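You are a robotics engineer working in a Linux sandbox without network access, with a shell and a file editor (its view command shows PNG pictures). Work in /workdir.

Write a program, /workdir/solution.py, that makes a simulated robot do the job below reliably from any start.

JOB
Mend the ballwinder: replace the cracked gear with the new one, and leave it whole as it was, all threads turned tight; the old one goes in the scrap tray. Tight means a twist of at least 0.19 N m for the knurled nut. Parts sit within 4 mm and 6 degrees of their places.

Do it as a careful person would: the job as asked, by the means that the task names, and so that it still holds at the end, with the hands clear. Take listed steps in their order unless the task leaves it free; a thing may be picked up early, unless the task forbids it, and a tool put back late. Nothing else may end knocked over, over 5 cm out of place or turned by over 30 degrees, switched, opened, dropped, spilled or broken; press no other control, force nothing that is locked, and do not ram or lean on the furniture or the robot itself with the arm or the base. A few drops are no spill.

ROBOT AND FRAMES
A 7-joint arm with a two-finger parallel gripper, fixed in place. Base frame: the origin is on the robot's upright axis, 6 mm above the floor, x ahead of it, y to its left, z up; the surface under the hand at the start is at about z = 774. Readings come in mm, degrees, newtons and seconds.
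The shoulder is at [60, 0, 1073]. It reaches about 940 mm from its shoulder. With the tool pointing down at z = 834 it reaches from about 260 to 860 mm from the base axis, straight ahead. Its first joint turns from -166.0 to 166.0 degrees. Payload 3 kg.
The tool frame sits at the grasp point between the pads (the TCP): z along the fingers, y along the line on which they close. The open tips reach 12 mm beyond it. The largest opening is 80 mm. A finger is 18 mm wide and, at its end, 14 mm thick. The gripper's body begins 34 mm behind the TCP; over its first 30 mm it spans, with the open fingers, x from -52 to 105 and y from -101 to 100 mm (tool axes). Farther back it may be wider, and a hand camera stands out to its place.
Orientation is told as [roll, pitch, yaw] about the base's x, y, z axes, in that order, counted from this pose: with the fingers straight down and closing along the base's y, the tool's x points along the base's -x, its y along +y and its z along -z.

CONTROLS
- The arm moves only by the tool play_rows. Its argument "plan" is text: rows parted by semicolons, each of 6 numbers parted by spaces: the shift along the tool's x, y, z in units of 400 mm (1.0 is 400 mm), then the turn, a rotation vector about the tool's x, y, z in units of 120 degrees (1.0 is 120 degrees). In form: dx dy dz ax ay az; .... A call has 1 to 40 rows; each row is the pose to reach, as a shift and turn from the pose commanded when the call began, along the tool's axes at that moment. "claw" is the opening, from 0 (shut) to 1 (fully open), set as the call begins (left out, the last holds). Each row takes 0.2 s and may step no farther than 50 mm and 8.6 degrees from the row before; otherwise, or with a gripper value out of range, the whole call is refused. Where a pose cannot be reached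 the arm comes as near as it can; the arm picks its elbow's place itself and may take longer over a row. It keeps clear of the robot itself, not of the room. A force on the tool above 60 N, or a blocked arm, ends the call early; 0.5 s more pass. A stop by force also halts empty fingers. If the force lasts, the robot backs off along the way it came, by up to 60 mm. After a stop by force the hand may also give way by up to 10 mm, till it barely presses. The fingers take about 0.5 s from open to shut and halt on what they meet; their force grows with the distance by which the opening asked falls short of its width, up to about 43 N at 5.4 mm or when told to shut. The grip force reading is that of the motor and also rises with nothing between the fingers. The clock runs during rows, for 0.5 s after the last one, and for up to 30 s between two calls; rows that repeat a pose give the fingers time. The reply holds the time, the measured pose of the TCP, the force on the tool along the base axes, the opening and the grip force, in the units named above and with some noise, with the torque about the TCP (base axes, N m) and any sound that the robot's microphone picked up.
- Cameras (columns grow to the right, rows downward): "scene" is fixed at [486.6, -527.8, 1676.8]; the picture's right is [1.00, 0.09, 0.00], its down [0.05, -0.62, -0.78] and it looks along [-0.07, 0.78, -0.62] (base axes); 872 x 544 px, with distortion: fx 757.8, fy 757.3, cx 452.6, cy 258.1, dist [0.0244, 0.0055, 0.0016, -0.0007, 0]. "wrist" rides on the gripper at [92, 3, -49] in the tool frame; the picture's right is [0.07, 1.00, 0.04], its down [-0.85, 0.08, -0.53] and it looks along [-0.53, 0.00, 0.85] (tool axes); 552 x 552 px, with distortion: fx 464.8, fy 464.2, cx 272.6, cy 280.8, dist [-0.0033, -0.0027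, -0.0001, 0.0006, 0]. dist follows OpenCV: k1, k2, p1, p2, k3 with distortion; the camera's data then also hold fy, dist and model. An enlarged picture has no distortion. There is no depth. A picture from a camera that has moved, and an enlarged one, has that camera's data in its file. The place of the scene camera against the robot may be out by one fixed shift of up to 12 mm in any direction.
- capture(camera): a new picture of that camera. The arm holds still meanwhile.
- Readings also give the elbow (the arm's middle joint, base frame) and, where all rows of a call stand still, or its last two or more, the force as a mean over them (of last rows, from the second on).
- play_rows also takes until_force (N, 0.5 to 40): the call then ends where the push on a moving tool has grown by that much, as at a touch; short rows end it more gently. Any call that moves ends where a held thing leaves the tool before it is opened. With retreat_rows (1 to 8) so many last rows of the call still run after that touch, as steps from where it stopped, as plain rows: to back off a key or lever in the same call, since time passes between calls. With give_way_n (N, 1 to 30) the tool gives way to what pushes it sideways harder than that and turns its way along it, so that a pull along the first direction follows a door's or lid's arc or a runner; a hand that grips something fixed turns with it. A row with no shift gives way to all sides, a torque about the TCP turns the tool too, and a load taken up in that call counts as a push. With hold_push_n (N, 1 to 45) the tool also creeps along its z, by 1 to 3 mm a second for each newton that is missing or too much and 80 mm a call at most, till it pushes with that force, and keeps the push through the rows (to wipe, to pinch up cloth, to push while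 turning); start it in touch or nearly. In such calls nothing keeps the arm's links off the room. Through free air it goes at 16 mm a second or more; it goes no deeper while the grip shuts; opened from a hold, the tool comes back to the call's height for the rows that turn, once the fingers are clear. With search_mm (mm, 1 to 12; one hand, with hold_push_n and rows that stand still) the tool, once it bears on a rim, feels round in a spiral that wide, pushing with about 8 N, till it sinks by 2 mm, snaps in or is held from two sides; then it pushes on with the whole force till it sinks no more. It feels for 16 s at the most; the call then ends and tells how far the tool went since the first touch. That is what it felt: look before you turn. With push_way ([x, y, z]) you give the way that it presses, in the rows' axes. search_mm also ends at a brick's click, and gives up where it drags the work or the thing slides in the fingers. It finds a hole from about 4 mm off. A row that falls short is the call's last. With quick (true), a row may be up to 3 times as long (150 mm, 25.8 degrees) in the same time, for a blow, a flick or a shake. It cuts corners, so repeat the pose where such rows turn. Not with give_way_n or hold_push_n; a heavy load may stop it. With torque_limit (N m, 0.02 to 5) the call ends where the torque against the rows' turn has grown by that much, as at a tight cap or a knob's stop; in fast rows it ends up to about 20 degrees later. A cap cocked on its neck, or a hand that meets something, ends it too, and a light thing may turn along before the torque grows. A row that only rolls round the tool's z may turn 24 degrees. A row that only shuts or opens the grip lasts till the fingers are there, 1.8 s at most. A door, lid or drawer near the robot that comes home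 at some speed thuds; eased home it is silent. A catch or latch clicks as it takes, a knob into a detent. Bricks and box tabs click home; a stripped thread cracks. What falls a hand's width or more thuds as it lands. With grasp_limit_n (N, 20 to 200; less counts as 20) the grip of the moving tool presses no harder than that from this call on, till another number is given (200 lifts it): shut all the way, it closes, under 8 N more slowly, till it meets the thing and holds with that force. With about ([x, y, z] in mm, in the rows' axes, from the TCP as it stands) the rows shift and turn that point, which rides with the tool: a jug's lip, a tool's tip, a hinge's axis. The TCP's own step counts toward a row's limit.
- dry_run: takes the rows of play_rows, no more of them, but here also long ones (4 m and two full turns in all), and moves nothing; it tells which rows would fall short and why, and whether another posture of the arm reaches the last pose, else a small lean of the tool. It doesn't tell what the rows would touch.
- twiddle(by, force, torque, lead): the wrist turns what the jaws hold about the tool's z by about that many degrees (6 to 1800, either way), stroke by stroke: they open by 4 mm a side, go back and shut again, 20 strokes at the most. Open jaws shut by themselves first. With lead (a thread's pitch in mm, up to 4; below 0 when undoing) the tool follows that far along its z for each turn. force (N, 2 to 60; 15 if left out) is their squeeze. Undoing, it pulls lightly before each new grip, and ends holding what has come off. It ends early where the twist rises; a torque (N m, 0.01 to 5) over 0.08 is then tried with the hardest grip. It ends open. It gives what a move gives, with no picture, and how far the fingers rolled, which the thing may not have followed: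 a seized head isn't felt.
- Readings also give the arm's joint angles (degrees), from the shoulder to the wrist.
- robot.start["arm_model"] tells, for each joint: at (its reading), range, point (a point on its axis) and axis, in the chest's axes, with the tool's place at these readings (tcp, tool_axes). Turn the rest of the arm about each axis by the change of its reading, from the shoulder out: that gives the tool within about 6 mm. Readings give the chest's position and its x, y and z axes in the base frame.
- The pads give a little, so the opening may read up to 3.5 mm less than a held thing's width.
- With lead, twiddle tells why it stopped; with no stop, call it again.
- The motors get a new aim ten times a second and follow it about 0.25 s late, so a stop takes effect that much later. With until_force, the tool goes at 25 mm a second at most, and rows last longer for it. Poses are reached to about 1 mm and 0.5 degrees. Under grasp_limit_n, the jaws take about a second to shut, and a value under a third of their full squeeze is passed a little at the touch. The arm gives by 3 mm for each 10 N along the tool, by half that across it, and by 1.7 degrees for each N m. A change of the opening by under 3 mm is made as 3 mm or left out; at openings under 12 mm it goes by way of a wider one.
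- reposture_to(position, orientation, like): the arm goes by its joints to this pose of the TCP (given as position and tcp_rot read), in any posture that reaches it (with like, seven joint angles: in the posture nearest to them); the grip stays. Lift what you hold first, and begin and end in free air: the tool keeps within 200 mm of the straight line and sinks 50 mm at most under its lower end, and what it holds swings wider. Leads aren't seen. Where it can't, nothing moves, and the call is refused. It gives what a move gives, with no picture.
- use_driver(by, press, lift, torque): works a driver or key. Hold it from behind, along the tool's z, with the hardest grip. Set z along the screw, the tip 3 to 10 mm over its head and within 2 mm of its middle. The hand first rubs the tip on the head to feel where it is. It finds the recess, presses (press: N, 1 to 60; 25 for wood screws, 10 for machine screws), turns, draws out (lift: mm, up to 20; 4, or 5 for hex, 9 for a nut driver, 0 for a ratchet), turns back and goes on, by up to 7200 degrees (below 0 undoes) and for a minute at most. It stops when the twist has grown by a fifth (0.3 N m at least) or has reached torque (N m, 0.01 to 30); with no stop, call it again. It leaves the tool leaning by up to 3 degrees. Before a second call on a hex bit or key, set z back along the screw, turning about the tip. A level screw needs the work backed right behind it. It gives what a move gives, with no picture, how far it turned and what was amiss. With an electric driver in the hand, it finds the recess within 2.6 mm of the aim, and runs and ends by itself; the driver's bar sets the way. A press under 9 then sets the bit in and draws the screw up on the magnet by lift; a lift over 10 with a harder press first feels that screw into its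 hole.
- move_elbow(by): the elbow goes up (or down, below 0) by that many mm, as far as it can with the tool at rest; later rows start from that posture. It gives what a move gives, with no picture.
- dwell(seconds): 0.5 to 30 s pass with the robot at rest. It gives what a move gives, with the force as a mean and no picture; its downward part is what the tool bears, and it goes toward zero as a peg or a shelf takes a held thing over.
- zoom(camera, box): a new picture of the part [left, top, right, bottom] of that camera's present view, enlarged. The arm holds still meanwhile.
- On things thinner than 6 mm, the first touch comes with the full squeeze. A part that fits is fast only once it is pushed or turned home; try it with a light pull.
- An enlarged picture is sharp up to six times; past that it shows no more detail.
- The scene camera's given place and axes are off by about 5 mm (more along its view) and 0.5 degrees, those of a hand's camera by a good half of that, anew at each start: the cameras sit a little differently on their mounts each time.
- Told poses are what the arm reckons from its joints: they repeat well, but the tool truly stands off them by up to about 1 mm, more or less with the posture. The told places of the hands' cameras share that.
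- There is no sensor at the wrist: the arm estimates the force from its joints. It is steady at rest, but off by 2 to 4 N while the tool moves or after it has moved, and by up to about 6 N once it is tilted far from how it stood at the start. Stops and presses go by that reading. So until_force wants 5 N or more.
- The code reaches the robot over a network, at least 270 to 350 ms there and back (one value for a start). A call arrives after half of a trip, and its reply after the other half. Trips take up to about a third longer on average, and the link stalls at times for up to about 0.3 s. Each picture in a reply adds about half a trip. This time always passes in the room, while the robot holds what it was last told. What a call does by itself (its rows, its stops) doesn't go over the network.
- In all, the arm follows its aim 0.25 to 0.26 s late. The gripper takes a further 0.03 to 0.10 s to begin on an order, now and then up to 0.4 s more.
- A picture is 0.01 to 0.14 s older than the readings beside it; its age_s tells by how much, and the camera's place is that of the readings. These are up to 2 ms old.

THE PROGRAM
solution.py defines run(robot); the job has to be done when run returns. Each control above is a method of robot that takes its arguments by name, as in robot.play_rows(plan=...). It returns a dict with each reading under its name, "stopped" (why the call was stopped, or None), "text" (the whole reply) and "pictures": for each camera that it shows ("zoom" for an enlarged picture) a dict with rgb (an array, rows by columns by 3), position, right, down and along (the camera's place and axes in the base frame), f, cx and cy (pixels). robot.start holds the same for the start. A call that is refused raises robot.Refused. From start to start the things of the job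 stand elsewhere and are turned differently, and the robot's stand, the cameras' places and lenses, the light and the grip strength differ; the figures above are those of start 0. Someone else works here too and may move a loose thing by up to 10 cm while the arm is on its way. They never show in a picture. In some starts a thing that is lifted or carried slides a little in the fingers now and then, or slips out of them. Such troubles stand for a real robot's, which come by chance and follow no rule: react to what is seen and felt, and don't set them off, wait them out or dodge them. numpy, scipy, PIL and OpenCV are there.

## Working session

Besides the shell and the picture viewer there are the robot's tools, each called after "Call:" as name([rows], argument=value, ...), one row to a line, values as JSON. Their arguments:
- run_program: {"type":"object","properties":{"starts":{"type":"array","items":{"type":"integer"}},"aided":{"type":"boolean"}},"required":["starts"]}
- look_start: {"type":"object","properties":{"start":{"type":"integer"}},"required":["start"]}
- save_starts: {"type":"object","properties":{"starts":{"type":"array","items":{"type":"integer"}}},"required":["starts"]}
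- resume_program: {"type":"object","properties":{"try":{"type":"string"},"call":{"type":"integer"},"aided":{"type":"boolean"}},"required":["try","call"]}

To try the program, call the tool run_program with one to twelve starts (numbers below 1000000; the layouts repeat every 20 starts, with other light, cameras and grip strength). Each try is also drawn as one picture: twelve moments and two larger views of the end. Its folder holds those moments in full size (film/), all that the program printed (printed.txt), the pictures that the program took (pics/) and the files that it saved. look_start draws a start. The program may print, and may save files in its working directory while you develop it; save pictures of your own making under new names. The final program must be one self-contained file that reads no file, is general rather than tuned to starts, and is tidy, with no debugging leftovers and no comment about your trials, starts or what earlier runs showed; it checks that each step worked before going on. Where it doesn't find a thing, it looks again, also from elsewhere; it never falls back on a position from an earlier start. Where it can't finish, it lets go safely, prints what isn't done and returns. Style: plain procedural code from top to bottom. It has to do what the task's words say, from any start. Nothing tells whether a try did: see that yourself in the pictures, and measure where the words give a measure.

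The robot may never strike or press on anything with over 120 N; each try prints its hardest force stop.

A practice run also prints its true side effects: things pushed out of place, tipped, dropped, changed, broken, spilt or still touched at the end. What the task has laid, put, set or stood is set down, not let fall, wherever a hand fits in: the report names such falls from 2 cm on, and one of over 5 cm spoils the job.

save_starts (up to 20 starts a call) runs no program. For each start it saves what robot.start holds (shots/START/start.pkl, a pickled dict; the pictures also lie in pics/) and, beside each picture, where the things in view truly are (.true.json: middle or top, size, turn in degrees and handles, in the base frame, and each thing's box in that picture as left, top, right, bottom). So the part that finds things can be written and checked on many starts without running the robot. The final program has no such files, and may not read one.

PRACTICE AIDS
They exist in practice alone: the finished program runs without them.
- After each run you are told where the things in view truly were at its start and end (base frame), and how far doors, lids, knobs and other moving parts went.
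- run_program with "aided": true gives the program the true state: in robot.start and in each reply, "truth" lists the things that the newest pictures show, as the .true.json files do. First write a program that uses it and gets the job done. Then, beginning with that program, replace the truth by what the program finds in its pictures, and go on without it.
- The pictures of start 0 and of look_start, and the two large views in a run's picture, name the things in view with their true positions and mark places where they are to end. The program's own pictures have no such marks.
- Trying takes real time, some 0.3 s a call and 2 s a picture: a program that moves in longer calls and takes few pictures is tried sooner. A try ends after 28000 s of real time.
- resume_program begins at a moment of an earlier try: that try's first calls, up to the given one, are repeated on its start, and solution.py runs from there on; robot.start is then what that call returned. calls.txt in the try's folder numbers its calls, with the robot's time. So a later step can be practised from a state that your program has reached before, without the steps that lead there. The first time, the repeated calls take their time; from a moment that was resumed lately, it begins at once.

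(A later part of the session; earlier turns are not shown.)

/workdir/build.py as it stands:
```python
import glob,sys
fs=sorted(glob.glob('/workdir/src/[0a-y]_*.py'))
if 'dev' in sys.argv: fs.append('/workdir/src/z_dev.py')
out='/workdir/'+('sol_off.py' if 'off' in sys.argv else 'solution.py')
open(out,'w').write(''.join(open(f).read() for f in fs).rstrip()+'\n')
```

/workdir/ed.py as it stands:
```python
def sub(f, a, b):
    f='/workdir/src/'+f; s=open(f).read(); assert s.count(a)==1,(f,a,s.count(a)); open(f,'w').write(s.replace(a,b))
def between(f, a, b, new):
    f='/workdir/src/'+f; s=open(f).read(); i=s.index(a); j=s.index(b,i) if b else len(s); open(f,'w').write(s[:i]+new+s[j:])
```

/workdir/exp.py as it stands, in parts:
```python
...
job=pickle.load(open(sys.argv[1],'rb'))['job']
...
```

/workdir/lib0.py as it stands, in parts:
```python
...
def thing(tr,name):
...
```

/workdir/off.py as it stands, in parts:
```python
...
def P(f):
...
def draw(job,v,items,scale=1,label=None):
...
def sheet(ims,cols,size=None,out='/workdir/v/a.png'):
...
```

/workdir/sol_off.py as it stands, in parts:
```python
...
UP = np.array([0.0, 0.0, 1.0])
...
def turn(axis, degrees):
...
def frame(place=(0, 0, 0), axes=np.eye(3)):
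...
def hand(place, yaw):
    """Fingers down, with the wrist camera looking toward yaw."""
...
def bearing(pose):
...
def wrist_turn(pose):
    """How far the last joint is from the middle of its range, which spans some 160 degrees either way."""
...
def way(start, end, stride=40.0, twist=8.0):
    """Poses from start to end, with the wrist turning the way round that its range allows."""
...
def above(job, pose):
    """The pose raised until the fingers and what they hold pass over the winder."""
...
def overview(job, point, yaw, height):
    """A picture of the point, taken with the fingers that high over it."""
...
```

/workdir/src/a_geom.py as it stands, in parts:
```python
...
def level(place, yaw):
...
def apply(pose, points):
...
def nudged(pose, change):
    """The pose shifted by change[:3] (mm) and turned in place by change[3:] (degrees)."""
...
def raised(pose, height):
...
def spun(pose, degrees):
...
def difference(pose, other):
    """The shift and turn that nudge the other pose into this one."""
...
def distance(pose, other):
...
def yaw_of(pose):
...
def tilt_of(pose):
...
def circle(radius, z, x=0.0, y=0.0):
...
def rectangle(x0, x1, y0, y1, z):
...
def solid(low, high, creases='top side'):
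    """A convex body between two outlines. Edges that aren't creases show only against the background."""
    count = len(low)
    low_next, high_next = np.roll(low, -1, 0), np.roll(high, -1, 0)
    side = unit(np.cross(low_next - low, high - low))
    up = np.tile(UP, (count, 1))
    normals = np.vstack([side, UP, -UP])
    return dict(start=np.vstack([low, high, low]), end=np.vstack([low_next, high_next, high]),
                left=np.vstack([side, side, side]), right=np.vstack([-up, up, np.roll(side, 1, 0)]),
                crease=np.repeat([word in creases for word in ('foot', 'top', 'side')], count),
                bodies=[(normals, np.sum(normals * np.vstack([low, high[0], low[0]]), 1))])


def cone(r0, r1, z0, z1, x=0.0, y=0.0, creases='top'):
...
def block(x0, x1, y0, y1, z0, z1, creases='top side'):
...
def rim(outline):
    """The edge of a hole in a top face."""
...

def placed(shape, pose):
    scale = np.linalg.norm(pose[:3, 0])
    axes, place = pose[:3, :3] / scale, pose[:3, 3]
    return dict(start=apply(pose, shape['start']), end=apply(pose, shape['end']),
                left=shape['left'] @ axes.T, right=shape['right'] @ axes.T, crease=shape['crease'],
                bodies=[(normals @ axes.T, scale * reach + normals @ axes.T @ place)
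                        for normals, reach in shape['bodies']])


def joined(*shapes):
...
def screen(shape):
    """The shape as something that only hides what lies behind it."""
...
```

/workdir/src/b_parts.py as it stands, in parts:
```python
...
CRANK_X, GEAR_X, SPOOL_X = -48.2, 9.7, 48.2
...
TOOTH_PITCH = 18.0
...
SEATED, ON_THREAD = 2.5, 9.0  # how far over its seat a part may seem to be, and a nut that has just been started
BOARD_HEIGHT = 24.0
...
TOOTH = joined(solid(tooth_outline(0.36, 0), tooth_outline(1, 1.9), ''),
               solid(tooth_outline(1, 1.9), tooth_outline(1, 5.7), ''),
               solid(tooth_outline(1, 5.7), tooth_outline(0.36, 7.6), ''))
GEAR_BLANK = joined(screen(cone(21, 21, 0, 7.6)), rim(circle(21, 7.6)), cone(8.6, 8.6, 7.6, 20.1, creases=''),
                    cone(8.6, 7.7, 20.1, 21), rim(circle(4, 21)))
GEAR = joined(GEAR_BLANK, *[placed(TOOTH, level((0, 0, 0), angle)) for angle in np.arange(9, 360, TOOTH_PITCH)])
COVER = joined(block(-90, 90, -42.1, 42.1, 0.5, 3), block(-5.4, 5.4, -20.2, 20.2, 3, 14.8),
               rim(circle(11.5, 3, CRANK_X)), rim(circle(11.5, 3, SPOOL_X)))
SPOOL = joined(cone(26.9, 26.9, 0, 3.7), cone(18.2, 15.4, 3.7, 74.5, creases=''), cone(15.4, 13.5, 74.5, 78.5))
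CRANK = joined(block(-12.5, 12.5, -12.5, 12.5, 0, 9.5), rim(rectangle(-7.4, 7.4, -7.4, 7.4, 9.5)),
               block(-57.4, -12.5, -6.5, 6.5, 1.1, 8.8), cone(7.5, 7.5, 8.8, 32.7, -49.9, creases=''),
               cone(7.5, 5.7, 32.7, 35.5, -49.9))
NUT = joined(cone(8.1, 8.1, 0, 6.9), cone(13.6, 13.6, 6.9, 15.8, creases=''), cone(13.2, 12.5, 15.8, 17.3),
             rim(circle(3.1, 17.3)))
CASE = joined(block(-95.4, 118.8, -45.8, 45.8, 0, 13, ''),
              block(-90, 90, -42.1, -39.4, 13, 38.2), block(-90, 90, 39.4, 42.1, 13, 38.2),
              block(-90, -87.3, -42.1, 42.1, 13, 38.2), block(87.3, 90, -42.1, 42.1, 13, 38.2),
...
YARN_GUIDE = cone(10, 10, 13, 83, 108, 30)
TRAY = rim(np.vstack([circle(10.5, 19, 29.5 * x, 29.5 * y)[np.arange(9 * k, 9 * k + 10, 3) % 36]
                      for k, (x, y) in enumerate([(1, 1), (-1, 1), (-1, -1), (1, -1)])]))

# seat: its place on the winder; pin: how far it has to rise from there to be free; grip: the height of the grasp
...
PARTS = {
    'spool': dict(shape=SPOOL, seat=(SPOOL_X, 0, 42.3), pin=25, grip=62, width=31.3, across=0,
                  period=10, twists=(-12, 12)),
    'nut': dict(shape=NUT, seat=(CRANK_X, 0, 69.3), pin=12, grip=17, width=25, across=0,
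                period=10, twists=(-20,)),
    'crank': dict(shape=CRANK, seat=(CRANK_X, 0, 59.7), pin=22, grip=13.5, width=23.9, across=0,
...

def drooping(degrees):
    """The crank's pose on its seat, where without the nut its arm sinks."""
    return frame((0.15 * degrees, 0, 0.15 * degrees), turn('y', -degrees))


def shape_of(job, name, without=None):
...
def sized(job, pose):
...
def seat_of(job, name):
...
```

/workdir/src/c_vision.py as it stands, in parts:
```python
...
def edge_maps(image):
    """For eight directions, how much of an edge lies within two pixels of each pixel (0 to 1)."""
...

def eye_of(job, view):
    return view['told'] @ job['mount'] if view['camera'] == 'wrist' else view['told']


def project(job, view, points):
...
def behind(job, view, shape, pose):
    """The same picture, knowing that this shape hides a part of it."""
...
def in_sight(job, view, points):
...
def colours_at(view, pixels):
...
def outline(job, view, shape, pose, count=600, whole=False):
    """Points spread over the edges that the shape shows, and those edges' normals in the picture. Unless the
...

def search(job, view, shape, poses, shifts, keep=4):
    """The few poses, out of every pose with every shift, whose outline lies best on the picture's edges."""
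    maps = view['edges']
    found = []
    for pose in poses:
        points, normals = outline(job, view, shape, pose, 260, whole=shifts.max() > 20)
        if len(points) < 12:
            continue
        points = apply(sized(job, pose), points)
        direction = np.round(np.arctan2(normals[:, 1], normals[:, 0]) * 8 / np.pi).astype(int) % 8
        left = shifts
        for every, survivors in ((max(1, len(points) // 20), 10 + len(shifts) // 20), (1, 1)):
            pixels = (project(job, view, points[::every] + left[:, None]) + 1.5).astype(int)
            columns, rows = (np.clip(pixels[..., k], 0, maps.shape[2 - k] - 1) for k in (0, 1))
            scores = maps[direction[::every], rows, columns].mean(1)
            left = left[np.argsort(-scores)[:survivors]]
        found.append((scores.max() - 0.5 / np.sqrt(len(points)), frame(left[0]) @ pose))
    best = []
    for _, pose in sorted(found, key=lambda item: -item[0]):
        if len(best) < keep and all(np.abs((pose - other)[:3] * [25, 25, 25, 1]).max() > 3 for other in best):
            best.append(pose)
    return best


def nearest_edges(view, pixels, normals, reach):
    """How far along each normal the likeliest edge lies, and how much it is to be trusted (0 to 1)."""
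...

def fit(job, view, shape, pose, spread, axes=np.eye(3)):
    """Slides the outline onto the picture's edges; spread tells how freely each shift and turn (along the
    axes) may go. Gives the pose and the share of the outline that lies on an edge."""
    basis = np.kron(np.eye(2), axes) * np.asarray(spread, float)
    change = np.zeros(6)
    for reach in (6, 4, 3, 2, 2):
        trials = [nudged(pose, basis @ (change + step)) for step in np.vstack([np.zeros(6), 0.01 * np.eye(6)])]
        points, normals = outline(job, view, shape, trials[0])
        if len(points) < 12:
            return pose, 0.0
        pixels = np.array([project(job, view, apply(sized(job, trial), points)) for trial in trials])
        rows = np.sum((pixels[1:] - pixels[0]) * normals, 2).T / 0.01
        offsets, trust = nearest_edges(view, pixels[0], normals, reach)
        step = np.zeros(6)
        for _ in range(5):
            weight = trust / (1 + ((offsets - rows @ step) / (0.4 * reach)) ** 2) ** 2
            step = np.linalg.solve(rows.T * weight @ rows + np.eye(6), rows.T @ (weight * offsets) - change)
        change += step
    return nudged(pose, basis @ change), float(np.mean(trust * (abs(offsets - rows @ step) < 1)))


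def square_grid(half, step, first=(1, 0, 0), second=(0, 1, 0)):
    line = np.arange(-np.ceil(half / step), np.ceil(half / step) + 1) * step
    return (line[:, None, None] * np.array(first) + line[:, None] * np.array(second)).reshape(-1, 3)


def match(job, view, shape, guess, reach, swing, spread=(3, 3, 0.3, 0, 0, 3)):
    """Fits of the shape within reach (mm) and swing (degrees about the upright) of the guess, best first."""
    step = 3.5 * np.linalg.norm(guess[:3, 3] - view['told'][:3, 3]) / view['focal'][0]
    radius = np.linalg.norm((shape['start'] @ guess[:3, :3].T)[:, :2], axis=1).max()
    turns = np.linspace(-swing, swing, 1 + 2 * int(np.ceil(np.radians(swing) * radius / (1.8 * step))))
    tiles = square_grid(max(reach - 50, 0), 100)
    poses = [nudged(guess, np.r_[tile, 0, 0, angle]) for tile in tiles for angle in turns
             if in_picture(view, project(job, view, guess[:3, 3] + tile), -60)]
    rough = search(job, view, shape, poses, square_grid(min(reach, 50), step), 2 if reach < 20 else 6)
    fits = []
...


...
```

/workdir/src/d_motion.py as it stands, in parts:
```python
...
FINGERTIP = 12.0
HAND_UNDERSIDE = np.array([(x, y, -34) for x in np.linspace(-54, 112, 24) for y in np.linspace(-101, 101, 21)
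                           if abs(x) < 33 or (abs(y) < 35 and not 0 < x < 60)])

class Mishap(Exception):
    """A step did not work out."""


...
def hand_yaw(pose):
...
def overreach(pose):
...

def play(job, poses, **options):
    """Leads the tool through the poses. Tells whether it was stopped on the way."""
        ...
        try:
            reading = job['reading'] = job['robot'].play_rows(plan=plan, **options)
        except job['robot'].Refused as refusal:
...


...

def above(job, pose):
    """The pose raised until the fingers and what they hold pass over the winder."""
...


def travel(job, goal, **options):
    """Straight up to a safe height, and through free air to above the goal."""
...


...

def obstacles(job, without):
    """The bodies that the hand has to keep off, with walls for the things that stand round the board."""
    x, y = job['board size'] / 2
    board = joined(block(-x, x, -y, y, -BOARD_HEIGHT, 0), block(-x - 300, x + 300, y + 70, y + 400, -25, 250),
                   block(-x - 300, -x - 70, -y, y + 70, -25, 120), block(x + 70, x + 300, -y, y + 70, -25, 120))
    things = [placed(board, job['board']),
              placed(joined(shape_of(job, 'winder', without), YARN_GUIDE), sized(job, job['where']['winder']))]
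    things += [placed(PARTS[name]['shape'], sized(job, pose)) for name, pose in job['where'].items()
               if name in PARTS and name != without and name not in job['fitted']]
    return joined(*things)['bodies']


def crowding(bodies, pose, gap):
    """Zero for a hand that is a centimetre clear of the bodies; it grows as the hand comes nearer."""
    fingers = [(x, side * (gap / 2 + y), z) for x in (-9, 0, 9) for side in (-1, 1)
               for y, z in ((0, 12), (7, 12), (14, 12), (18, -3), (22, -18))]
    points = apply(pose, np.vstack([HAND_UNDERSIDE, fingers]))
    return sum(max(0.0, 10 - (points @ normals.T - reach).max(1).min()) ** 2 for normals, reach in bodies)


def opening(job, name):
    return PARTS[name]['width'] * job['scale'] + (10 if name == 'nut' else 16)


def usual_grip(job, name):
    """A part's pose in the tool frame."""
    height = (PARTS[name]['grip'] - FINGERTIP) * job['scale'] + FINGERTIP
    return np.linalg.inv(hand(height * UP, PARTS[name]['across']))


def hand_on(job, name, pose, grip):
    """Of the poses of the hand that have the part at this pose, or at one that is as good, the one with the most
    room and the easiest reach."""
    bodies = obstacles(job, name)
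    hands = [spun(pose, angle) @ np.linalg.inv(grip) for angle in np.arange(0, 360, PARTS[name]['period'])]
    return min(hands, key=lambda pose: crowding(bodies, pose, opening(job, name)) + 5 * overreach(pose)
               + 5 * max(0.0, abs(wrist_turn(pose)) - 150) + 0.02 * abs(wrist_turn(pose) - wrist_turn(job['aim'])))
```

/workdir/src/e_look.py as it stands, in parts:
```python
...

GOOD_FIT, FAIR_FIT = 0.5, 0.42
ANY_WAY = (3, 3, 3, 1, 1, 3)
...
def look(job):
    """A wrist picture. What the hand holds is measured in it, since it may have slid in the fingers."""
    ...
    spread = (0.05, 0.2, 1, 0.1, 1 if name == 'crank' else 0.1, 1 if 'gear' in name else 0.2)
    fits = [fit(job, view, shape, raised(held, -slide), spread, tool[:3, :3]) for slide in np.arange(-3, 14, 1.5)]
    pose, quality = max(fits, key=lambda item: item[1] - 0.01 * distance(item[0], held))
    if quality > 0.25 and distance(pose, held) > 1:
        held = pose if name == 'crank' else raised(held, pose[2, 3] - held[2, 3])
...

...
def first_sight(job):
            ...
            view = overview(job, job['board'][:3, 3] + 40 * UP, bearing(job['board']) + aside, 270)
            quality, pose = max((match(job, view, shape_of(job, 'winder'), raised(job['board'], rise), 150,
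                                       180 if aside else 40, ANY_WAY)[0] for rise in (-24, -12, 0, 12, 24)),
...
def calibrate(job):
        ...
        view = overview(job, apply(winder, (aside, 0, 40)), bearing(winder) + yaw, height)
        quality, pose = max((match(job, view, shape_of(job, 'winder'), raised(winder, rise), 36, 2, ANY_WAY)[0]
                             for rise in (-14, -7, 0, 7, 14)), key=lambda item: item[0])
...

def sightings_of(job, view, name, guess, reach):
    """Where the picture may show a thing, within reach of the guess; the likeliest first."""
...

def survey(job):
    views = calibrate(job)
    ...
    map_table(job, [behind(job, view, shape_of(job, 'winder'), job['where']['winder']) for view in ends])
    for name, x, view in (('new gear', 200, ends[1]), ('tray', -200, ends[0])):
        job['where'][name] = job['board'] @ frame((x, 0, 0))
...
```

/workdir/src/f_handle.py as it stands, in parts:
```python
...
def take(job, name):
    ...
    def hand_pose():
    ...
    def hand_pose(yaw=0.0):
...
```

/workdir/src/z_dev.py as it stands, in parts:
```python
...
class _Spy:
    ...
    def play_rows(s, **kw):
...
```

```bash
cd /workdir
python3 exp.py runs/023_start8/p169.pkl <<'E'
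spot = job['board'] @ frame((20, -job['board size'][1] / 2 - 110, -24))
for yaw in range(0, 360, 45):
    pose = hand(spot[:3, 3] + 20 * UP, bearing(spot) + yaw) @ frame((0, 0, 0), turn('y', 52))
    steps = np.linalg.inv(job['aim']) @ np.array(way(job['aim'], above(job, pose), 100, 20) + [pose])
    rows = np.c_[steps[:, :3, 3] / 400, Rotation.from_matrix(steps[:, :3, :3]).as_rotvec(degrees=True) / 120]
    try:
        r = robot.dry_run(plan='; '.join(' '.join(f'{value:.6f}' for value in row) for row in rows))
        print(yaw, round(wrist_turn(pose)), len(rows), {k: v for k, v in r.items() if k != 'truth'} if yaw in (0, 180) else r['text'][:200])
    except robot.Refused as e: print(yaw, 'refused', e)
for yaw in (-60, 45, 150):
    overview(job, np.r_[job['where']['spool'][:2, 3], job['board'][2, 3]], bearing(spot) + yaw, 220)
E
```

```text
(no output)
```

Call:
resume_program(try="023_start8", call=169, aided=true)

```text
start 8: the program ran to its end; ended at 416 s after 14 calls; force stops 0; side effects: none; picture: runs/025_start8/film.png
truly, at the start (base frame, mm): ballwinder base middle [226.0, 609.0, 845.0], turned -21.0 degrees; large gear middle [169.0, 630.0, 847.0], turned -21.0 degrees; new gear middle [453.0, 526.0, 815.0], turned 16.0 degrees; gear cover middle [215.0, 613.0, 851.0], turned -21.0 degrees; winding spool middle [260.0, 596.0, 886.0], turned -21.0 degrees; crank middle [148.0, 638.0, 882.0], turned 159.0 degrees; knurled nut middle [169.0, 630.0, 882.0], turned -21.0 degrees; scrap top [60.0, 691.0, 808.0], turned -122.0 degrees; purple project board middle [289.0, 632.0, 792.0], turned -8.0 degrees; scrap tray middle [60.0, 691.0, 814.0], turned -122.0 degrees
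truly, at the end (base frame, mm): ballwinder base middle [225.0, 609.0, 845.0], turned -20.0 degrees; large gear middle [169.0, 630.0, 847.0], turned -20.0 degrees; small gear middle [259.0, 596.0, 845.0], turned -20.0 degrees; gear cover middle [213.0, 613.0, 851.0], turned -20.0 degrees; winding spool middle [420.0, 393.0, 801.0], turned 26.0 degrees; crank middle [112.0, 463.0, 799.0], turned 173.0 degrees; knurled nut middle [25.0, 476.0, 789.0], turned -4.0 degrees; cracked gear middle [61.0, 693.0, 819.0], turned -14.0 degrees; scrap top [60.0, 691.0, 808.0], turned -122.0 degrees; purple project board middle [289.0, 632.0, 792.0], turned -8.0 degrees; spare bobbin middle [656.0, 569.0, 787.0], turned -23.0 degrees; tape measure middle [498.0, 795.0, 812.0], turned -23.0 degrees; thread spool middle [611.0, 755.0, 805.0], turned -38.0 degrees; thread spool middle [672.0, 724.0, 805.0], turned -14.0 degrees; spare bobbin middle [734.0, 567.0, 787.0], turned 41.0 degrees; thread spool middle [752.0, 700.0, 805.0], turned 4.0 degrees
0 -45 4 {'stopped': None, 'text': 'every row is in reach', 'every row is in reach': '', 'pictures': {}}
45 0 7 every row is in reach
90 45 9 every row is in reach
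135 90 11 every row is in reach
180 135 13 {'stopped': None, 'text': "would fall short: row 13 (row 13: the arm would meet the robot's body; short by 76.0 mm and 0.0 degrees; no clear posture reaches the last pose from here; it does with the tool turned by [4.0, 8.0, 12.0] degrees about the base axes)", 'would fall short': "row 13 (row 13: the arm would meet the robot's body; short by 76.0 mm and 0.0 degrees; no clear posture reaches the last pose from here; it does with the tool turned by [4.0, 8.0, 12.0] degrees about the base axes)", 'pictures': {}}
225 -180 10 every row is in reach
270 -135 8 every row is in reach
315 -90 6 every row is in reach
```

```bash
cd /workdir && cp -r src src_v2 && python3 - <<'E'
from ed import *
# ---- geometry
sub('a_geom.py',"np.repeat([word in creases for word in ('foot', 'top', 'side')], count)","np.repeat([True, 'top' in creases, 'side' in creases], count)")
between('a_geom.py','def rim','def placed','''def rim(outline, facing=UP):
    """The edge of a hole in a flat face."""
    face = np.tile(facing, (len(outline), 1))
    return dict(start=outline, end=np.roll(outline, -1, 0), left=face, right=face,
                crease=np.ones(len(outline), bool), bodies=[])


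''')
open('src/a_geom.py','a').write('''

def clearances(bodies, points):
    """About how far each point lies outside of each body."""
    return np.array([(points @ normals.T - reach).max(-1) for normals, reach in bodies])
''')
# ---- parts
between('b_parts.py','GEAR_BLANK =','CASE =','''GEAR_BLANK = joined(screen(cone(21, 21, 0, 7.6)), rim(circle(21, 7.6)), cone(8.6, 8.6, 7.6, 20.1, creases=''),
                    cone(8.6, 7.7, 20.1, 21), rim(circle(4, 21)), rim(circle(21, 0), -UP), rim(circle(4.5, 0), -UP))
GEAR = joined(GEAR_BLANK, *[placed(TOOTH, level((0, 0, 0), angle)) for angle in np.arange(9, 360, TOOTH_PITCH)])
COVER = joined(block(-90, 90, -42.1, 42.1, 0.5, 3), block(-5.4, 5.4, -20.2, 20.2, 3, 14.8),
               rim(circle(11.5, 3, CRANK_X)), rim(circle(11.5, 3, SPOOL_X)))
SPOOL = joined(cone(26.9, 26.9, 0, 3.7), cone(18.2, 15.4, 3.7, 74.5, creases=''), cone(15.4, 13.5, 74.5, 78.5),
               rim(circle(9, 0), -UP))
CRANK = joined(block(-12.5, 12.5, -12.5, 12.5, 0, 9.5), rim(rectangle(-7.4, 7.4, -7.4, 7.4, 9.5)),
               block(-57.4, -12.5, -6.5, 6.5, 1.1, 8.8), cone(7.5, 7.5, 8.8, 32.7, -49.9, creases=''),
               cone(7.5, 5.7, 32.7, 35.5, -49.9), rim(rectangle(-7.4, 7.4, -7.4, 7.4, 0), -UP))
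NUT = joined(cone(8.1, 8.1, 0, 6.9), cone(13.6, 13.6, 6.9, 15.8, creases=''), cone(13.2, 12.5, 15.8, 17.3),
             rim(circle(3.1, 17.3)), rim(circle(3.1, 0), -UP))
''')
sub('b_parts.py','''

def drooping''','''
# Where a part that has fallen over can be taken: the middle between the pads, the hand's yaw and the width.
PINCHES = {
    'spool': [((0, 0, 58), 0, 31.6), ((0, 0, 40), 0, 33)],
    'nut': [((0, 0, 12), 0, 25)],
    'crank': [((0, 0, 5), 0, 23.9), ((-50, 0, 25), 0, 14.5), ((-50, 0, 25), 90, 14.5)],
    'cover': [((0, 0, 10), 90, 10.5)],
    **dict.fromkeys(('old gear', 'new gear'), [((0, 0, 15), 0, 15.5), ((0, 0, 7), 0, 50.5)]),
}


def drooping''')
open('src/b_parts.py','a').write('''

def corners_of(job, name, pose):
    return apply(sized(job, pose), (GEAR if 'gear' in name else shape_of(job, name))['start'])


def resting(job, name, place, axes):
    """The pose of a thing, turned like this, that has its middle over the place and its lowest point at that height."""
    corners = corners_of(job, name, frame(axes=axes))
    return frame(place - np.r_[(corners.min(0) + corners.max(0))[:2] / 2, corners[:, 2].min()], axes)
''')
# ---- vision
sub('c_vision.py','def eye_of','''def shrunk(view, factor):
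    """The picture with fewer pixels, in which a rough pose is near enough to be found."""
    image = cv2.resize(view['image'], None, fx=factor, fy=factor, interpolation=cv2.INTER_AREA)
    image = cv2.GaussianBlur(image, (0, 0), 0.81 - 0.8 * factor ** 2)
    return dict(view, image=image, edges=edge_maps(image), focal=view['focal'] * factor,
                centre=(view['centre'] + 0.5) * factor - 0.5)


def eye_of''')
between('c_vision.py','def search','    best = []','''def edge_shares(job, view, points, normals, shifts, count):
    """For each shift, how well some of an outline's points then lie on the picture's edges."""
    eye, maps, every = eye_of(job, view), view['edges'], max(1, len(points) // count)
    local = np.float32((points[::every] - eye[:3, 3]) @ eye[:3, :3]).T[:, :, None]
    local = local + np.float32(eye[:3, :3].T @ shifts.T)[:, None]
    columns, rows = (np.clip(local[k] / local[2] * float(view['focal'][k]) + float(view['centre'][k] + 1.5),
                             0, maps.shape[2 - k] - 1).astype(np.int32) for k in (0, 1))
    direction = np.int32(np.round(np.arctan2(normals[::every, 1:], normals[::every, :1]) * 8 / np.pi) % 8)
    return maps.take((direction * maps.shape[1] + rows) * maps.shape[2] + columns).mean(0) - 0.5 / np.sqrt(len(points))


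def search(job, views, shape, poses, shifts, keep):
    """The few poses, out of every pose with every shift, whose outline lies best on the pictures' edges."""
    found = []
    for pose in poses:
        outlines = [outline(job, view, shape, pose, 260, whole=shifts.max() > 20) for view in views]
        if min(len(points) for points, _ in outlines) < 12:
            continue
        left = shifts
        for count, survivors in ((20, 10 + len(shifts) // 20), (260, 1)):
            scores = sum(edge_shares(job, view, apply(sized(job, pose), points), normals, left, count)
                         for view, (points, normals) in zip(views, outlines))
            left = left[np.argsort(-scores)[:survivors]]
        found.append((scores.max(), frame(left[0]) @ pose))
''')
between('c_vision.py','def fit(','def square_grid','''def misfits(job, view, shape, trials, reach):
    """For the outline at the first pose: how its points move at the others, and the nearest edges."""
    points, normals = outline(job, view, shape, trials[0])
    if len(points) < 12:
        return np.zeros((0, len(trials) - 1)), np.zeros(0), np.zeros(0)
    pixels = np.array([project(job, view, apply(sized(job, trial), points)) for trial in trials])
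    return np.sum((pixels[1:] - pixels[0]) * normals, 2).T, *nearest_edges(view, pixels[0], normals, reach)


def fit(job, views, shape, pose, spread, axes=np.eye(3)):
    """Slides the outline onto the pictures' edges; spread tells how freely each shift and turn (along the
    axes) may go. Gives the share of the outline that lies on an edge, and the pose."""
    basis = np.kron(np.eye(2), axes) * np.asarray(spread, float)
    change = np.zeros(6)
    for reach in (6, 4, 3, 2, 2):
        trials = [nudged(pose, basis @ (change + step)) for step in np.vstack([np.zeros(6), 0.01 * np.eye(6)])]
        rows, offsets, trust = map(np.concatenate, zip(*[misfits(job, view, shape, trials, reach) for view in views]))
        if not len(rows):
            return 0.0, pose
        rows, step = rows / 0.01, np.zeros(6)
        for _ in range(5):
            weight = trust / (1 + ((offsets - rows @ step) / (0.4 * reach)) ** 2) ** 2
            step = np.linalg.solve(rows.T * weight @ rows + np.eye(6), rows.T @ (weight * offsets) - change)
        change += step
    return float(np.mean(trust * (abs(offsets - rows @ step) < 1))), nudged(pose, basis @ change)


def best_of(fits):
    return max(fits, key=lambda item: item[0], default=(0.0, None))


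def share_in_sight(job, views, shape, pose):
    seen, whole = (sum(len(outline(job, view, shape, pose, whole=flag)[0]) for view in views) for flag in (False, True))
    return seen / whole


''')
between('c_vision.py','def square_grid','def match','''def square_grid(half, step):
    line = np.arange(-np.ceil(half / step), np.ceil(half / step) + 1) * step
    return np.stack(np.meshgrid(line, line, 0.0, indexing='ij'), -1).reshape(-1, 3)


''')
sub('c_vision.py','of the guess, best first.','of the guess.')
between('c_vision.py','    rough = search',None,'''    rough = search(job, [view], shape, poses, square_grid(min(reach, 50), step), 2 if reach < 20 else 6)
    return [(quality * min(1, (4 if reach < 20 else 2) * share_in_sight(job, [view], shape, pose)), pose)
            for quality, pose in (fit(job, [view], shape, pose, spread) for pose in rough)]


def tooth_wave(job, view, pose, radius, teeth):
    """The ripple of light along a gear's teeth, as a complex number: angle 0 if one lies on the pose's x axis."""
    angles = np.linspace(0, 2 * np.pi, 24 * teeth, endpoint=False)
    face = np.full(len(angles), 7.6 * (apply(np.linalg.inv(pose), view['told'][:3, 3])[2] > 0))
    wave = 0
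    for ring in (radius - 1, radius, radius + 1):
        points = apply(sized(job, pose), np.c_[ring * np.cos(angles), ring * np.sin(angles), face])
        light = colours_at(view, project(job, view, points))[:, 0].clip(1).reshape(teeth, 24) ** 2
        seen = in_sight(job, view, points).reshape(teeth, 24).all(1, keepdims=True)
        wave += np.mean((seen * light / light.mean(1, keepdims=True)).ravel() * np.exp(1j * teeth * angles)) / 3
    return wave
''')
# ---- looking
sub('e_look.py',"""    fits = [fit(job, view, shape, raised(held, -slide), spread, tool[:3, :3]) for slide in np.arange(-3, 14, 1.5)]
    pose, quality = max(fits, key=lambda item: item[1] - 0.01 * distance(item[0], held))
""","""    fits = [fit(job, [view], shape, raised(held, -slide), spread, tool[:3, :3]) for slide in np.arange(-3, 14, 1.5)]
    quality, pose = max(fits, key=lambda item: item[0] - 0.01 * distance(item[1], held))
""")
between('e_look.py',"            quality, pose = max((match(job, view, shape_of(job, 'winder'), raised(job['board']","            if quality","""            quality, pose = best_of(found for rise in (-24, -12, 0, 12, 24) for found in match(
                job, view, shape_of(job, 'winder'), raised(job['board'], rise), 150, 180 if aside else 40, ANY_WAY))
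""")
between('e_look.py',"        quality, pose = max((match(job, view, shape_of(job, 'winder'), raised(winder","        if quality","""        quality, pose = best_of(found for rise in (-14, -7, 0, 7, 14) for found in match(
            job, view, shape_of(job, 'winder'), raised(winder, rise), 36, 2, ANY_WAY))
""")
between('e_look.py','def sightings_of','def survey','''def unhidden(job, views, name):
    """The pictures, without what the winder hides of this thing."""
    winder = shape_of(job, 'winder', name)
    return views if name == 'winder' else [behind(job, view, winder, job['where']['winder']) for view in views]


def likely_shapes(job, name):
    doubt = name == 'winder' and job['astray'] in job['fitted']
    return [shape_of(job, name)] + [shape_of(job, name, job['astray'])] * doubt


def with_teeth(job, views, name, quality, pose):
    """A gear's fit, checked and turned by its teeth. The other gear does not count."""
    if 'gear' not in name:
        return quality, pose
    other = job['where'].get('old gear' if name == 'new gear' else 'new gear', np.eye(4))
    wave = max((tooth_wave(job, view, pose, 23.3, 20) for view in views), key=abs)
    return (quality * min(1.0, abs(wave) / 0.06) * (distance(pose, other) > 15),
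            pose @ level((0, 0, 0), np.degrees(np.angle(-wave)) / 20))


def sight(job, view, name):
    """How well the picture shows a thing about where it was last known, and its pose."""
    view, = unhidden(job, [view], name)
    return best_of(with_teeth(job, [view], name, *found) for shape in likely_shapes(job, name)
                   for found in match(job, view, shape, job['where'][name], 12, 0 if is_round(name) else 4))


def attitudes(name, fallen):
    """The ways in which a thing may stand or, if it has fallen, lie."""
    if name == 'tray':
        return [turn('z', yaw) * [size, size, 1] for yaw in range(0, 90, 10) for size in np.arange(0.88, 1.24, 0.02)]
    if is_round(name):
        return [turn('xz', (roll, yaw)) for roll in range(0, 181 if fallen else 1, 15)
                for yaw in np.linspace(0, 360, 1 + int(24 * np.sin(np.radians(roll))), endpoint=False)]
    rolls = (0, -20, 20) if name == 'cover' else (0, -25, 25, -60, 60, -90, 90, -115, 115, -155, 155, 180)
    leans = [(roll, pitch) for roll in rolls for pitch in (0, -20, 20)] if fallen else [(0, 0)]
    return [turn('xyz', (*lean, yaw)) for lean in leans for yaw in range(0, 360, 12)]


def scan(job, views, name, spot, fallen):
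    """How well pictures from several sides show a thing within some 150 mm of the spot, and its pose."""
    views, bodies, found = unhidden(job, views, name), obstacles(job, name), []
    for shape in likely_shapes(job, name):
        step = max(2.5, np.ptp(shape['start'], axis=0).max() / 18)
        pyramid = [[shrunk(view, (2.5 / step) ** power) for view in views] for power in (1, 0.5, 0)]
        heights = (-BOARD_HEIGHT, 0, 13, 23, 32, 41, 53, 66)[:8 if fallen else 2]
        shifts = np.vstack([square_grid(50, step) + height * UP for height in heights])
        poses = [resting(job, name, spot, axes) for axes in attitudes(name, fallen)]
        poses = [frame(tile) @ pose for tile in square_grid(100, 100) for pose in poses]
        for pose in search(job, pyramid[0], shape, poses, shifts, 30 if fallen or name == 'tray' else 8):
            for pictures in pyramid:
                quality, pose = fit(job, pictures, shape, pose, [3, 3, 3] + [4 * (name in PARTS)] * 2 + [4])
            quality *= min(1, 1.6 * share_in_sight(job, views, shape, pose))
            if name in PARTS:
                quality -= 0.02 * np.clip(abs(clearances(bodies, corners_of(job, name, pose)).min()) - 2, 0, 8)
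            found.append(with_teeth(job, views, name, quality, pose))
    return best_of(found)


def seek(job, name):
    """Searches for a thing round where it was last known, and then farther off."""
    last = job['where'][name]
    for x, y in ((0, 0), (0, -120), (200, -40), (-200, -40), (0, 100), (400, -40), (-400, -40)):
        spot = np.r_[last[:2, 3] + job['board'][:2, :2] @ (x, y), job['board'][2, 3]]
        views = [overview(job, spot, bearing(frame(spot)) + yaw, 220) for yaw in (-70, 45, 160)]
        quality, pose = scan(job, views, name, spot, False)
        if name in PARTS and quality < CLEAR_FIT:
            quality, pose = best_of([(quality, pose), scan(job, views, name, spot, True)])
        if quality > FAIR_FIT:
            job['where'][name] = level(pose[:3, 3], yaw_of(pose)) if name in PARTS and stands(job, pose) else pose
            return
    raise Mishap(f'the {name} was not found')


def approach(job, name, hand_pose, **options):
    """Hovers over the hand's pose at a thing, once that thing is seen to be in place. Gives the view from there."""
    for _ in range(6):
        before = job['where'][name]
        travel(job, hand_pose(), **options)
        view = look(job)
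        quality, pose = sight(job, view, name)
        if quality > GOOD_FIT or (quality > FAIR_FIT and distance(before, pose) < 2):
            job['where'][name] = pose
            if distance(before, pose) < 8:
                return view
        else:
            seek(job, name)
            if not stands(job, job['where'][name]):
                raise Mishap(f'the {name} has fallen over')
            if distance(before, job['where'][name]) < 3:
                travel(job, hand_pose(), **options)
                return view
    raise Mishap(f'the {name} could not be made out')


def pose_on_pin(job, view, name):
    """How well a part is seen on its pin, its height over its seat, and its pose. Without the nut, the crank droops."""
    seat, facts, views = seat_of(job, name), PARTS[name], unhidden(job, [view], name)
    spread = (0.5, 0.3, 0.5, 0.5, 2, 2) if name == 'crank' else (0.3, 0.3, 1, 0.3, 0.3, 0.3)
    fits = [fit(job, views, facts['shape'], raised(seat, rise) @ drooping(droop), spread, seat[:3, :3])
            for rise in range(0, facts['pin'], 2) for droop in range(0, 17 if name == 'crank' else 1, 4)]
    quality, pose = max(fits, key=lambda item: item[0] - 0.005 * distance(item[1], seat))
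    return quality, pose[2, 3] - seat[2, 3] - 0.2 * tilt_of(pose), pose


def locate(job, name):
    """Finds out where a part has come to rest after leaving the fingers."""
    last = job['where'][name]
    if name in job['fitted'] or np.linalg.norm(difference(last, seat_of(job, name))[:2]) < 40:
        job['fitted'][name] = 0.0
        for yaw in hand_yaw(job['aim']), bearing(last) + 10, bearing(last) + 130:
            view = approach(job, 'winder', lambda: hand(seat_of(job, name)[:3, 3], yaw), claw=1.0)
            quality, rise, _ = pose_on_pin(job, view, name)
            if quality > FAIR_FIT:
                job['fitted'][name], job['astray'] = rise if rise > SEATED else 0.0, None
                return
        del job['fitted'][name]
    if stands(job, last):
        job['where'][name] = level(last[:3, 3], yaw_of(last))
        approach(job, name, lambda: hand_on(job, name, job['where'][name], usual_grip(job, name)), claw=1.0)
    else:
        seek(job, name)
    job['astray'] = None


''')
sub('e_look.py',"GOOD_FIT, FAIR_FIT = 0.5, 0.42","CLEAR_FIT, GOOD_FIT, FAIR_FIT = 0.65, 0.5, 0.42")
between('e_look.py',"    for name, x, view in (('new gear'",None,"""    for name, x in (('new gear', 200), ('tray', -200)):
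        job['where'][name] = job['board'] @ frame((x, 0, 0))
        seek(job, name)
""")
open('src/b_parts.py','a').write('''

def is_round(name):
    return name in PARTS and PARTS[name]['period'] < 90


def stands(job, pose):
    """Whether this is an upright pose on the table, on the board or in the tray."""
    return tilt_of(pose) < 6 and pose[2, 3] < job['board'][2, 3] + 10
''')
# ---- motion
between('d_motion.py','HAND_UNDERSIDE','class Mishap','''# Points on the hand in the tool frame: the underside of its body, the camera, a lug opposite, and the wrist.
HAND = np.vstack([[(x, y, -34) for x in np.linspace(-32, 32, 10) for y in np.linspace(-101, 101, 21)],
                  [(x, y, -38) for x in np.linspace(62, 106, 7) for y in np.linspace(-30, 30, 7)],
                  [(-53, y, -47) for y in np.linspace(-30, 30, 7)]]
                 + [circle(55, z)[::3] for z in range(-90, -300, -40)])


''')
between('d_motion.py','def play','        try:','''def plan_of(job, poses):
    """Rows for these poses, as text, and by how many degrees each is turned from the present one."""
    steps = np.linalg.inv(job['aim']) @ np.array(poses)
    spins = Rotation.from_matrix(steps[:, :3, :3]).as_rotvec(degrees=True)
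    rows = [' '.join(f'{value:.6f}' for value in row) for row in np.c_[steps[:, :3, 3] / 400, spins / 120]]
    return rows, np.linalg.norm(spins, axis=1)


def play(job, poses, **options):
    """Leads the tool through the poses. Tells whether it was stopped on the way."""
    stopped = False
    while poses and not stopped:
        rows, turns = plan_of(job, poses[:40])
        count = 1 + np.argmax(np.r_[turns[:-1] > 155, True])
''')
sub('d_motion.py',"play_rows(plan=plan, **options)","play_rows(plan='; '.join(rows[:count]), **options)")
between('d_motion.py','def above','def travel','''def hand_points(pose, gap):
    fingers = [(x, side * (gap / 2 + share * (17 - z / 4)), z) for x in (-9, 0, 9) for side in (-1, 1)
               for share in (0, 0.5, 1) for z in range(12, -30, -5)]
    return apply(pose, np.vstack([HAND, fingers]))


def above(job, pose):
    """The pose raised until the hand and what it holds pass over the winder."""
    lowest = hand_points(pose, 80)[:, 2].min()
    if job['held']:
        lowest = min(lowest, corners_of(job, job['held'], pose @ job['grip'])[:, 2].min())
    top = corners_of(job, 'winder', job['where']['winder'])[:, 2].max()
    return raised(pose, max(0.0, top + 18 - lowest))


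def first_in_reach(job, poses):
    for pose in poses[:60]:
        rows, _ = plan_of(job, way(job['aim'], above(job, pose), 100, 20) + [pose])
        if 'every row is in reach' in job['robot'].dry_run(plan='; '.join(rows))['text']:
            return pose
    raise Mishap('the hand cannot get there')


''')
between('d_motion.py','def obstacles',None,'''def obstacles(job, without):
    """The bodies that the hand has to keep off: first the table, then walls for what stands round the board."""
    x, y = job['board size'] / 2
    room = joined(block(-999, 999, -999, 999, -99, -BOARD_HEIGHT), block(-x, x, -y, y, -BOARD_HEIGHT, 0),
                  block(-x - 300, x + 300, y + 70, y + 400, -25, 250),
                  block(-x - 300, -x - 70, -y, y + 70, -25, 120), block(x + 70, x + 300, -y, y + 70, -25, 120))
    things = [placed(room, job['board']),
              placed(joined(shape_of(job, 'winder', without), YARN_GUIDE), sized(job, job['where']['winder']))]
    things += [placed(shape_of(job, name), sized(job, pose)) for name, pose in job['where'].items()
               if name not in ('winder', without, *job['fitted'])]
    return joined(*things)['bodies']


def awkwardness(job, bodies, pose, gap):
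    """Next to nothing for a hand that is a centimetre clear of the bodies and in easy reach."""
    room = clearances(bodies, hand_points(pose, gap)).min(1)
    return (np.sum((10 - room).clip(0) ** 2 + 1000 * (1 - room).clip(0)) + 5 * overreach(pose)
            + 5 * max(0.0, abs(wrist_turn(pose)) - 150) + 0.02 * abs(wrist_turn(pose) - wrist_turn(job['aim'])))


def opening(job, name):
    return PARTS[name]['width'] * job['scale'] + (10 if name == 'nut' else 16)


def usual_grip(job, name):
    """A part's pose in the tool frame."""
    height = (PARTS[name]['grip'] - FINGERTIP) * job['scale'] + FINGERTIP
    return np.linalg.inv(hand(height * UP, PARTS[name]['across']))


def hands_on(job, name, pose, grip, period):
    """The poses of the hand that have the part at this pose or turned by some periods; the handiest first."""
    bodies = obstacles(job, name)
    return sorted((spun(pose, angle) @ np.linalg.inv(grip) for angle in np.arange(0, 360, period)),
                  key=lambda tool: awkwardness(job, bodies, tool, opening(job, name)))


def hand_on(job, name, pose, grip):
    return hands_on(job, name, pose, grip, PARTS[name]['period'])[0]
''')
sub('b_parts.py',"""TRAY = rim(np.vstack([circle(10.5, 19, 29.5 * x, 29.5 * y)[np.arange(9 * k, 9 * k + 10, 3) % 36]
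                      for k, (x, y) in enumerate([(1, 1), (-1, 1), (-1, -1), (1, -1)])]))
""","""TRAY = joined(rim(np.vstack([circle(10.5, 19, 29.5 * x, 29.5 * y)[np.arange(9 * k, 9 * k + 10, 3) % 36]
                             for k, (x, y) in enumerate([(1, 1), (-1, 1), (-1, -1), (1, -1)])])),
              rim(rectangle(-30, 30, -30, 30, 0), -UP),
              *[placed(screen(block(35, 38, -35, 35, 0, 17)), level((0, 0, 0), yaw)) for yaw in range(0, 360, 90)])
""")
E
cat > t9.py <<'E'
from off import *
def test(run,ns,name,fallen=(False,True),show=True):
    L=[P(f'runs/{run}/p{n:03d}.pkl') for n in ns]; job=L[-1][0]; views=[l[1] for l in L]; T={}
    for l in L: T.update(l[2])
    # spot = where the camera axes meet the board's plane
    pts=[v['told'][:3,3]+v['told'][:3,2]*(job['board'][2,3]-v['told'][2,3])/v['told'][2,2] for v in views]
    spot=np.median(pts,0)
    t=T.get({'spool': 'winding spool', 'nut': 'knurled nut', 'crank': 'crank', 'cover': 'gear cover', 'old gear': 'cracked gear', 'new gear': 'new gear','tray':'scrap tray','winder':'ballwinder base'}[name])
    best=(0,None)
    for f in fallen:
        t0=time.time(); q,p=scan(job,views,name,spot,f)
        v=(GEAR if 'gear' in name else shape_of(job,name))['start']; c=apply(sized(job,p),(v.min(0)+v.max(0))/2)
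        print(run,ns[0],name,f,'q %.2f'%q,'tilt %.0f'%tilt_of(p),t and t['tilt'],'err',t and (c-t['centre']).round(1),'%.0fs'%(time.time()-t0))
        if q>best[0]: best=q,p
    return [draw(job,v,[(shape_of(job,name),best[1])]) for v in views]
if __name__=='__main__':
    ims=test('025_start8',[2,4,6],'spool')
    test('025_start8',[2,4,6],'winder',(False,))
    sheet(ims,3,400)
E
ls runs/025_start8; python3 t9.py
```

```text
calls.txt
film
film.png
log.txt
p002.pkl
p004.pkl
p006.pkl
pics
printed.txt
solution.py
025_start8 2 spool False q 0.17 tilt 5 98 err [ 37.6 234.9  45. ] 1s
025_start8 2 spool True q 0.83 tilt 98 98 err [-0.7  0.2  0. ] 10s
025_start8 2 winder False q 0.66 tilt 0 0 err [-0.5 -0.3  0.4] 3s
```

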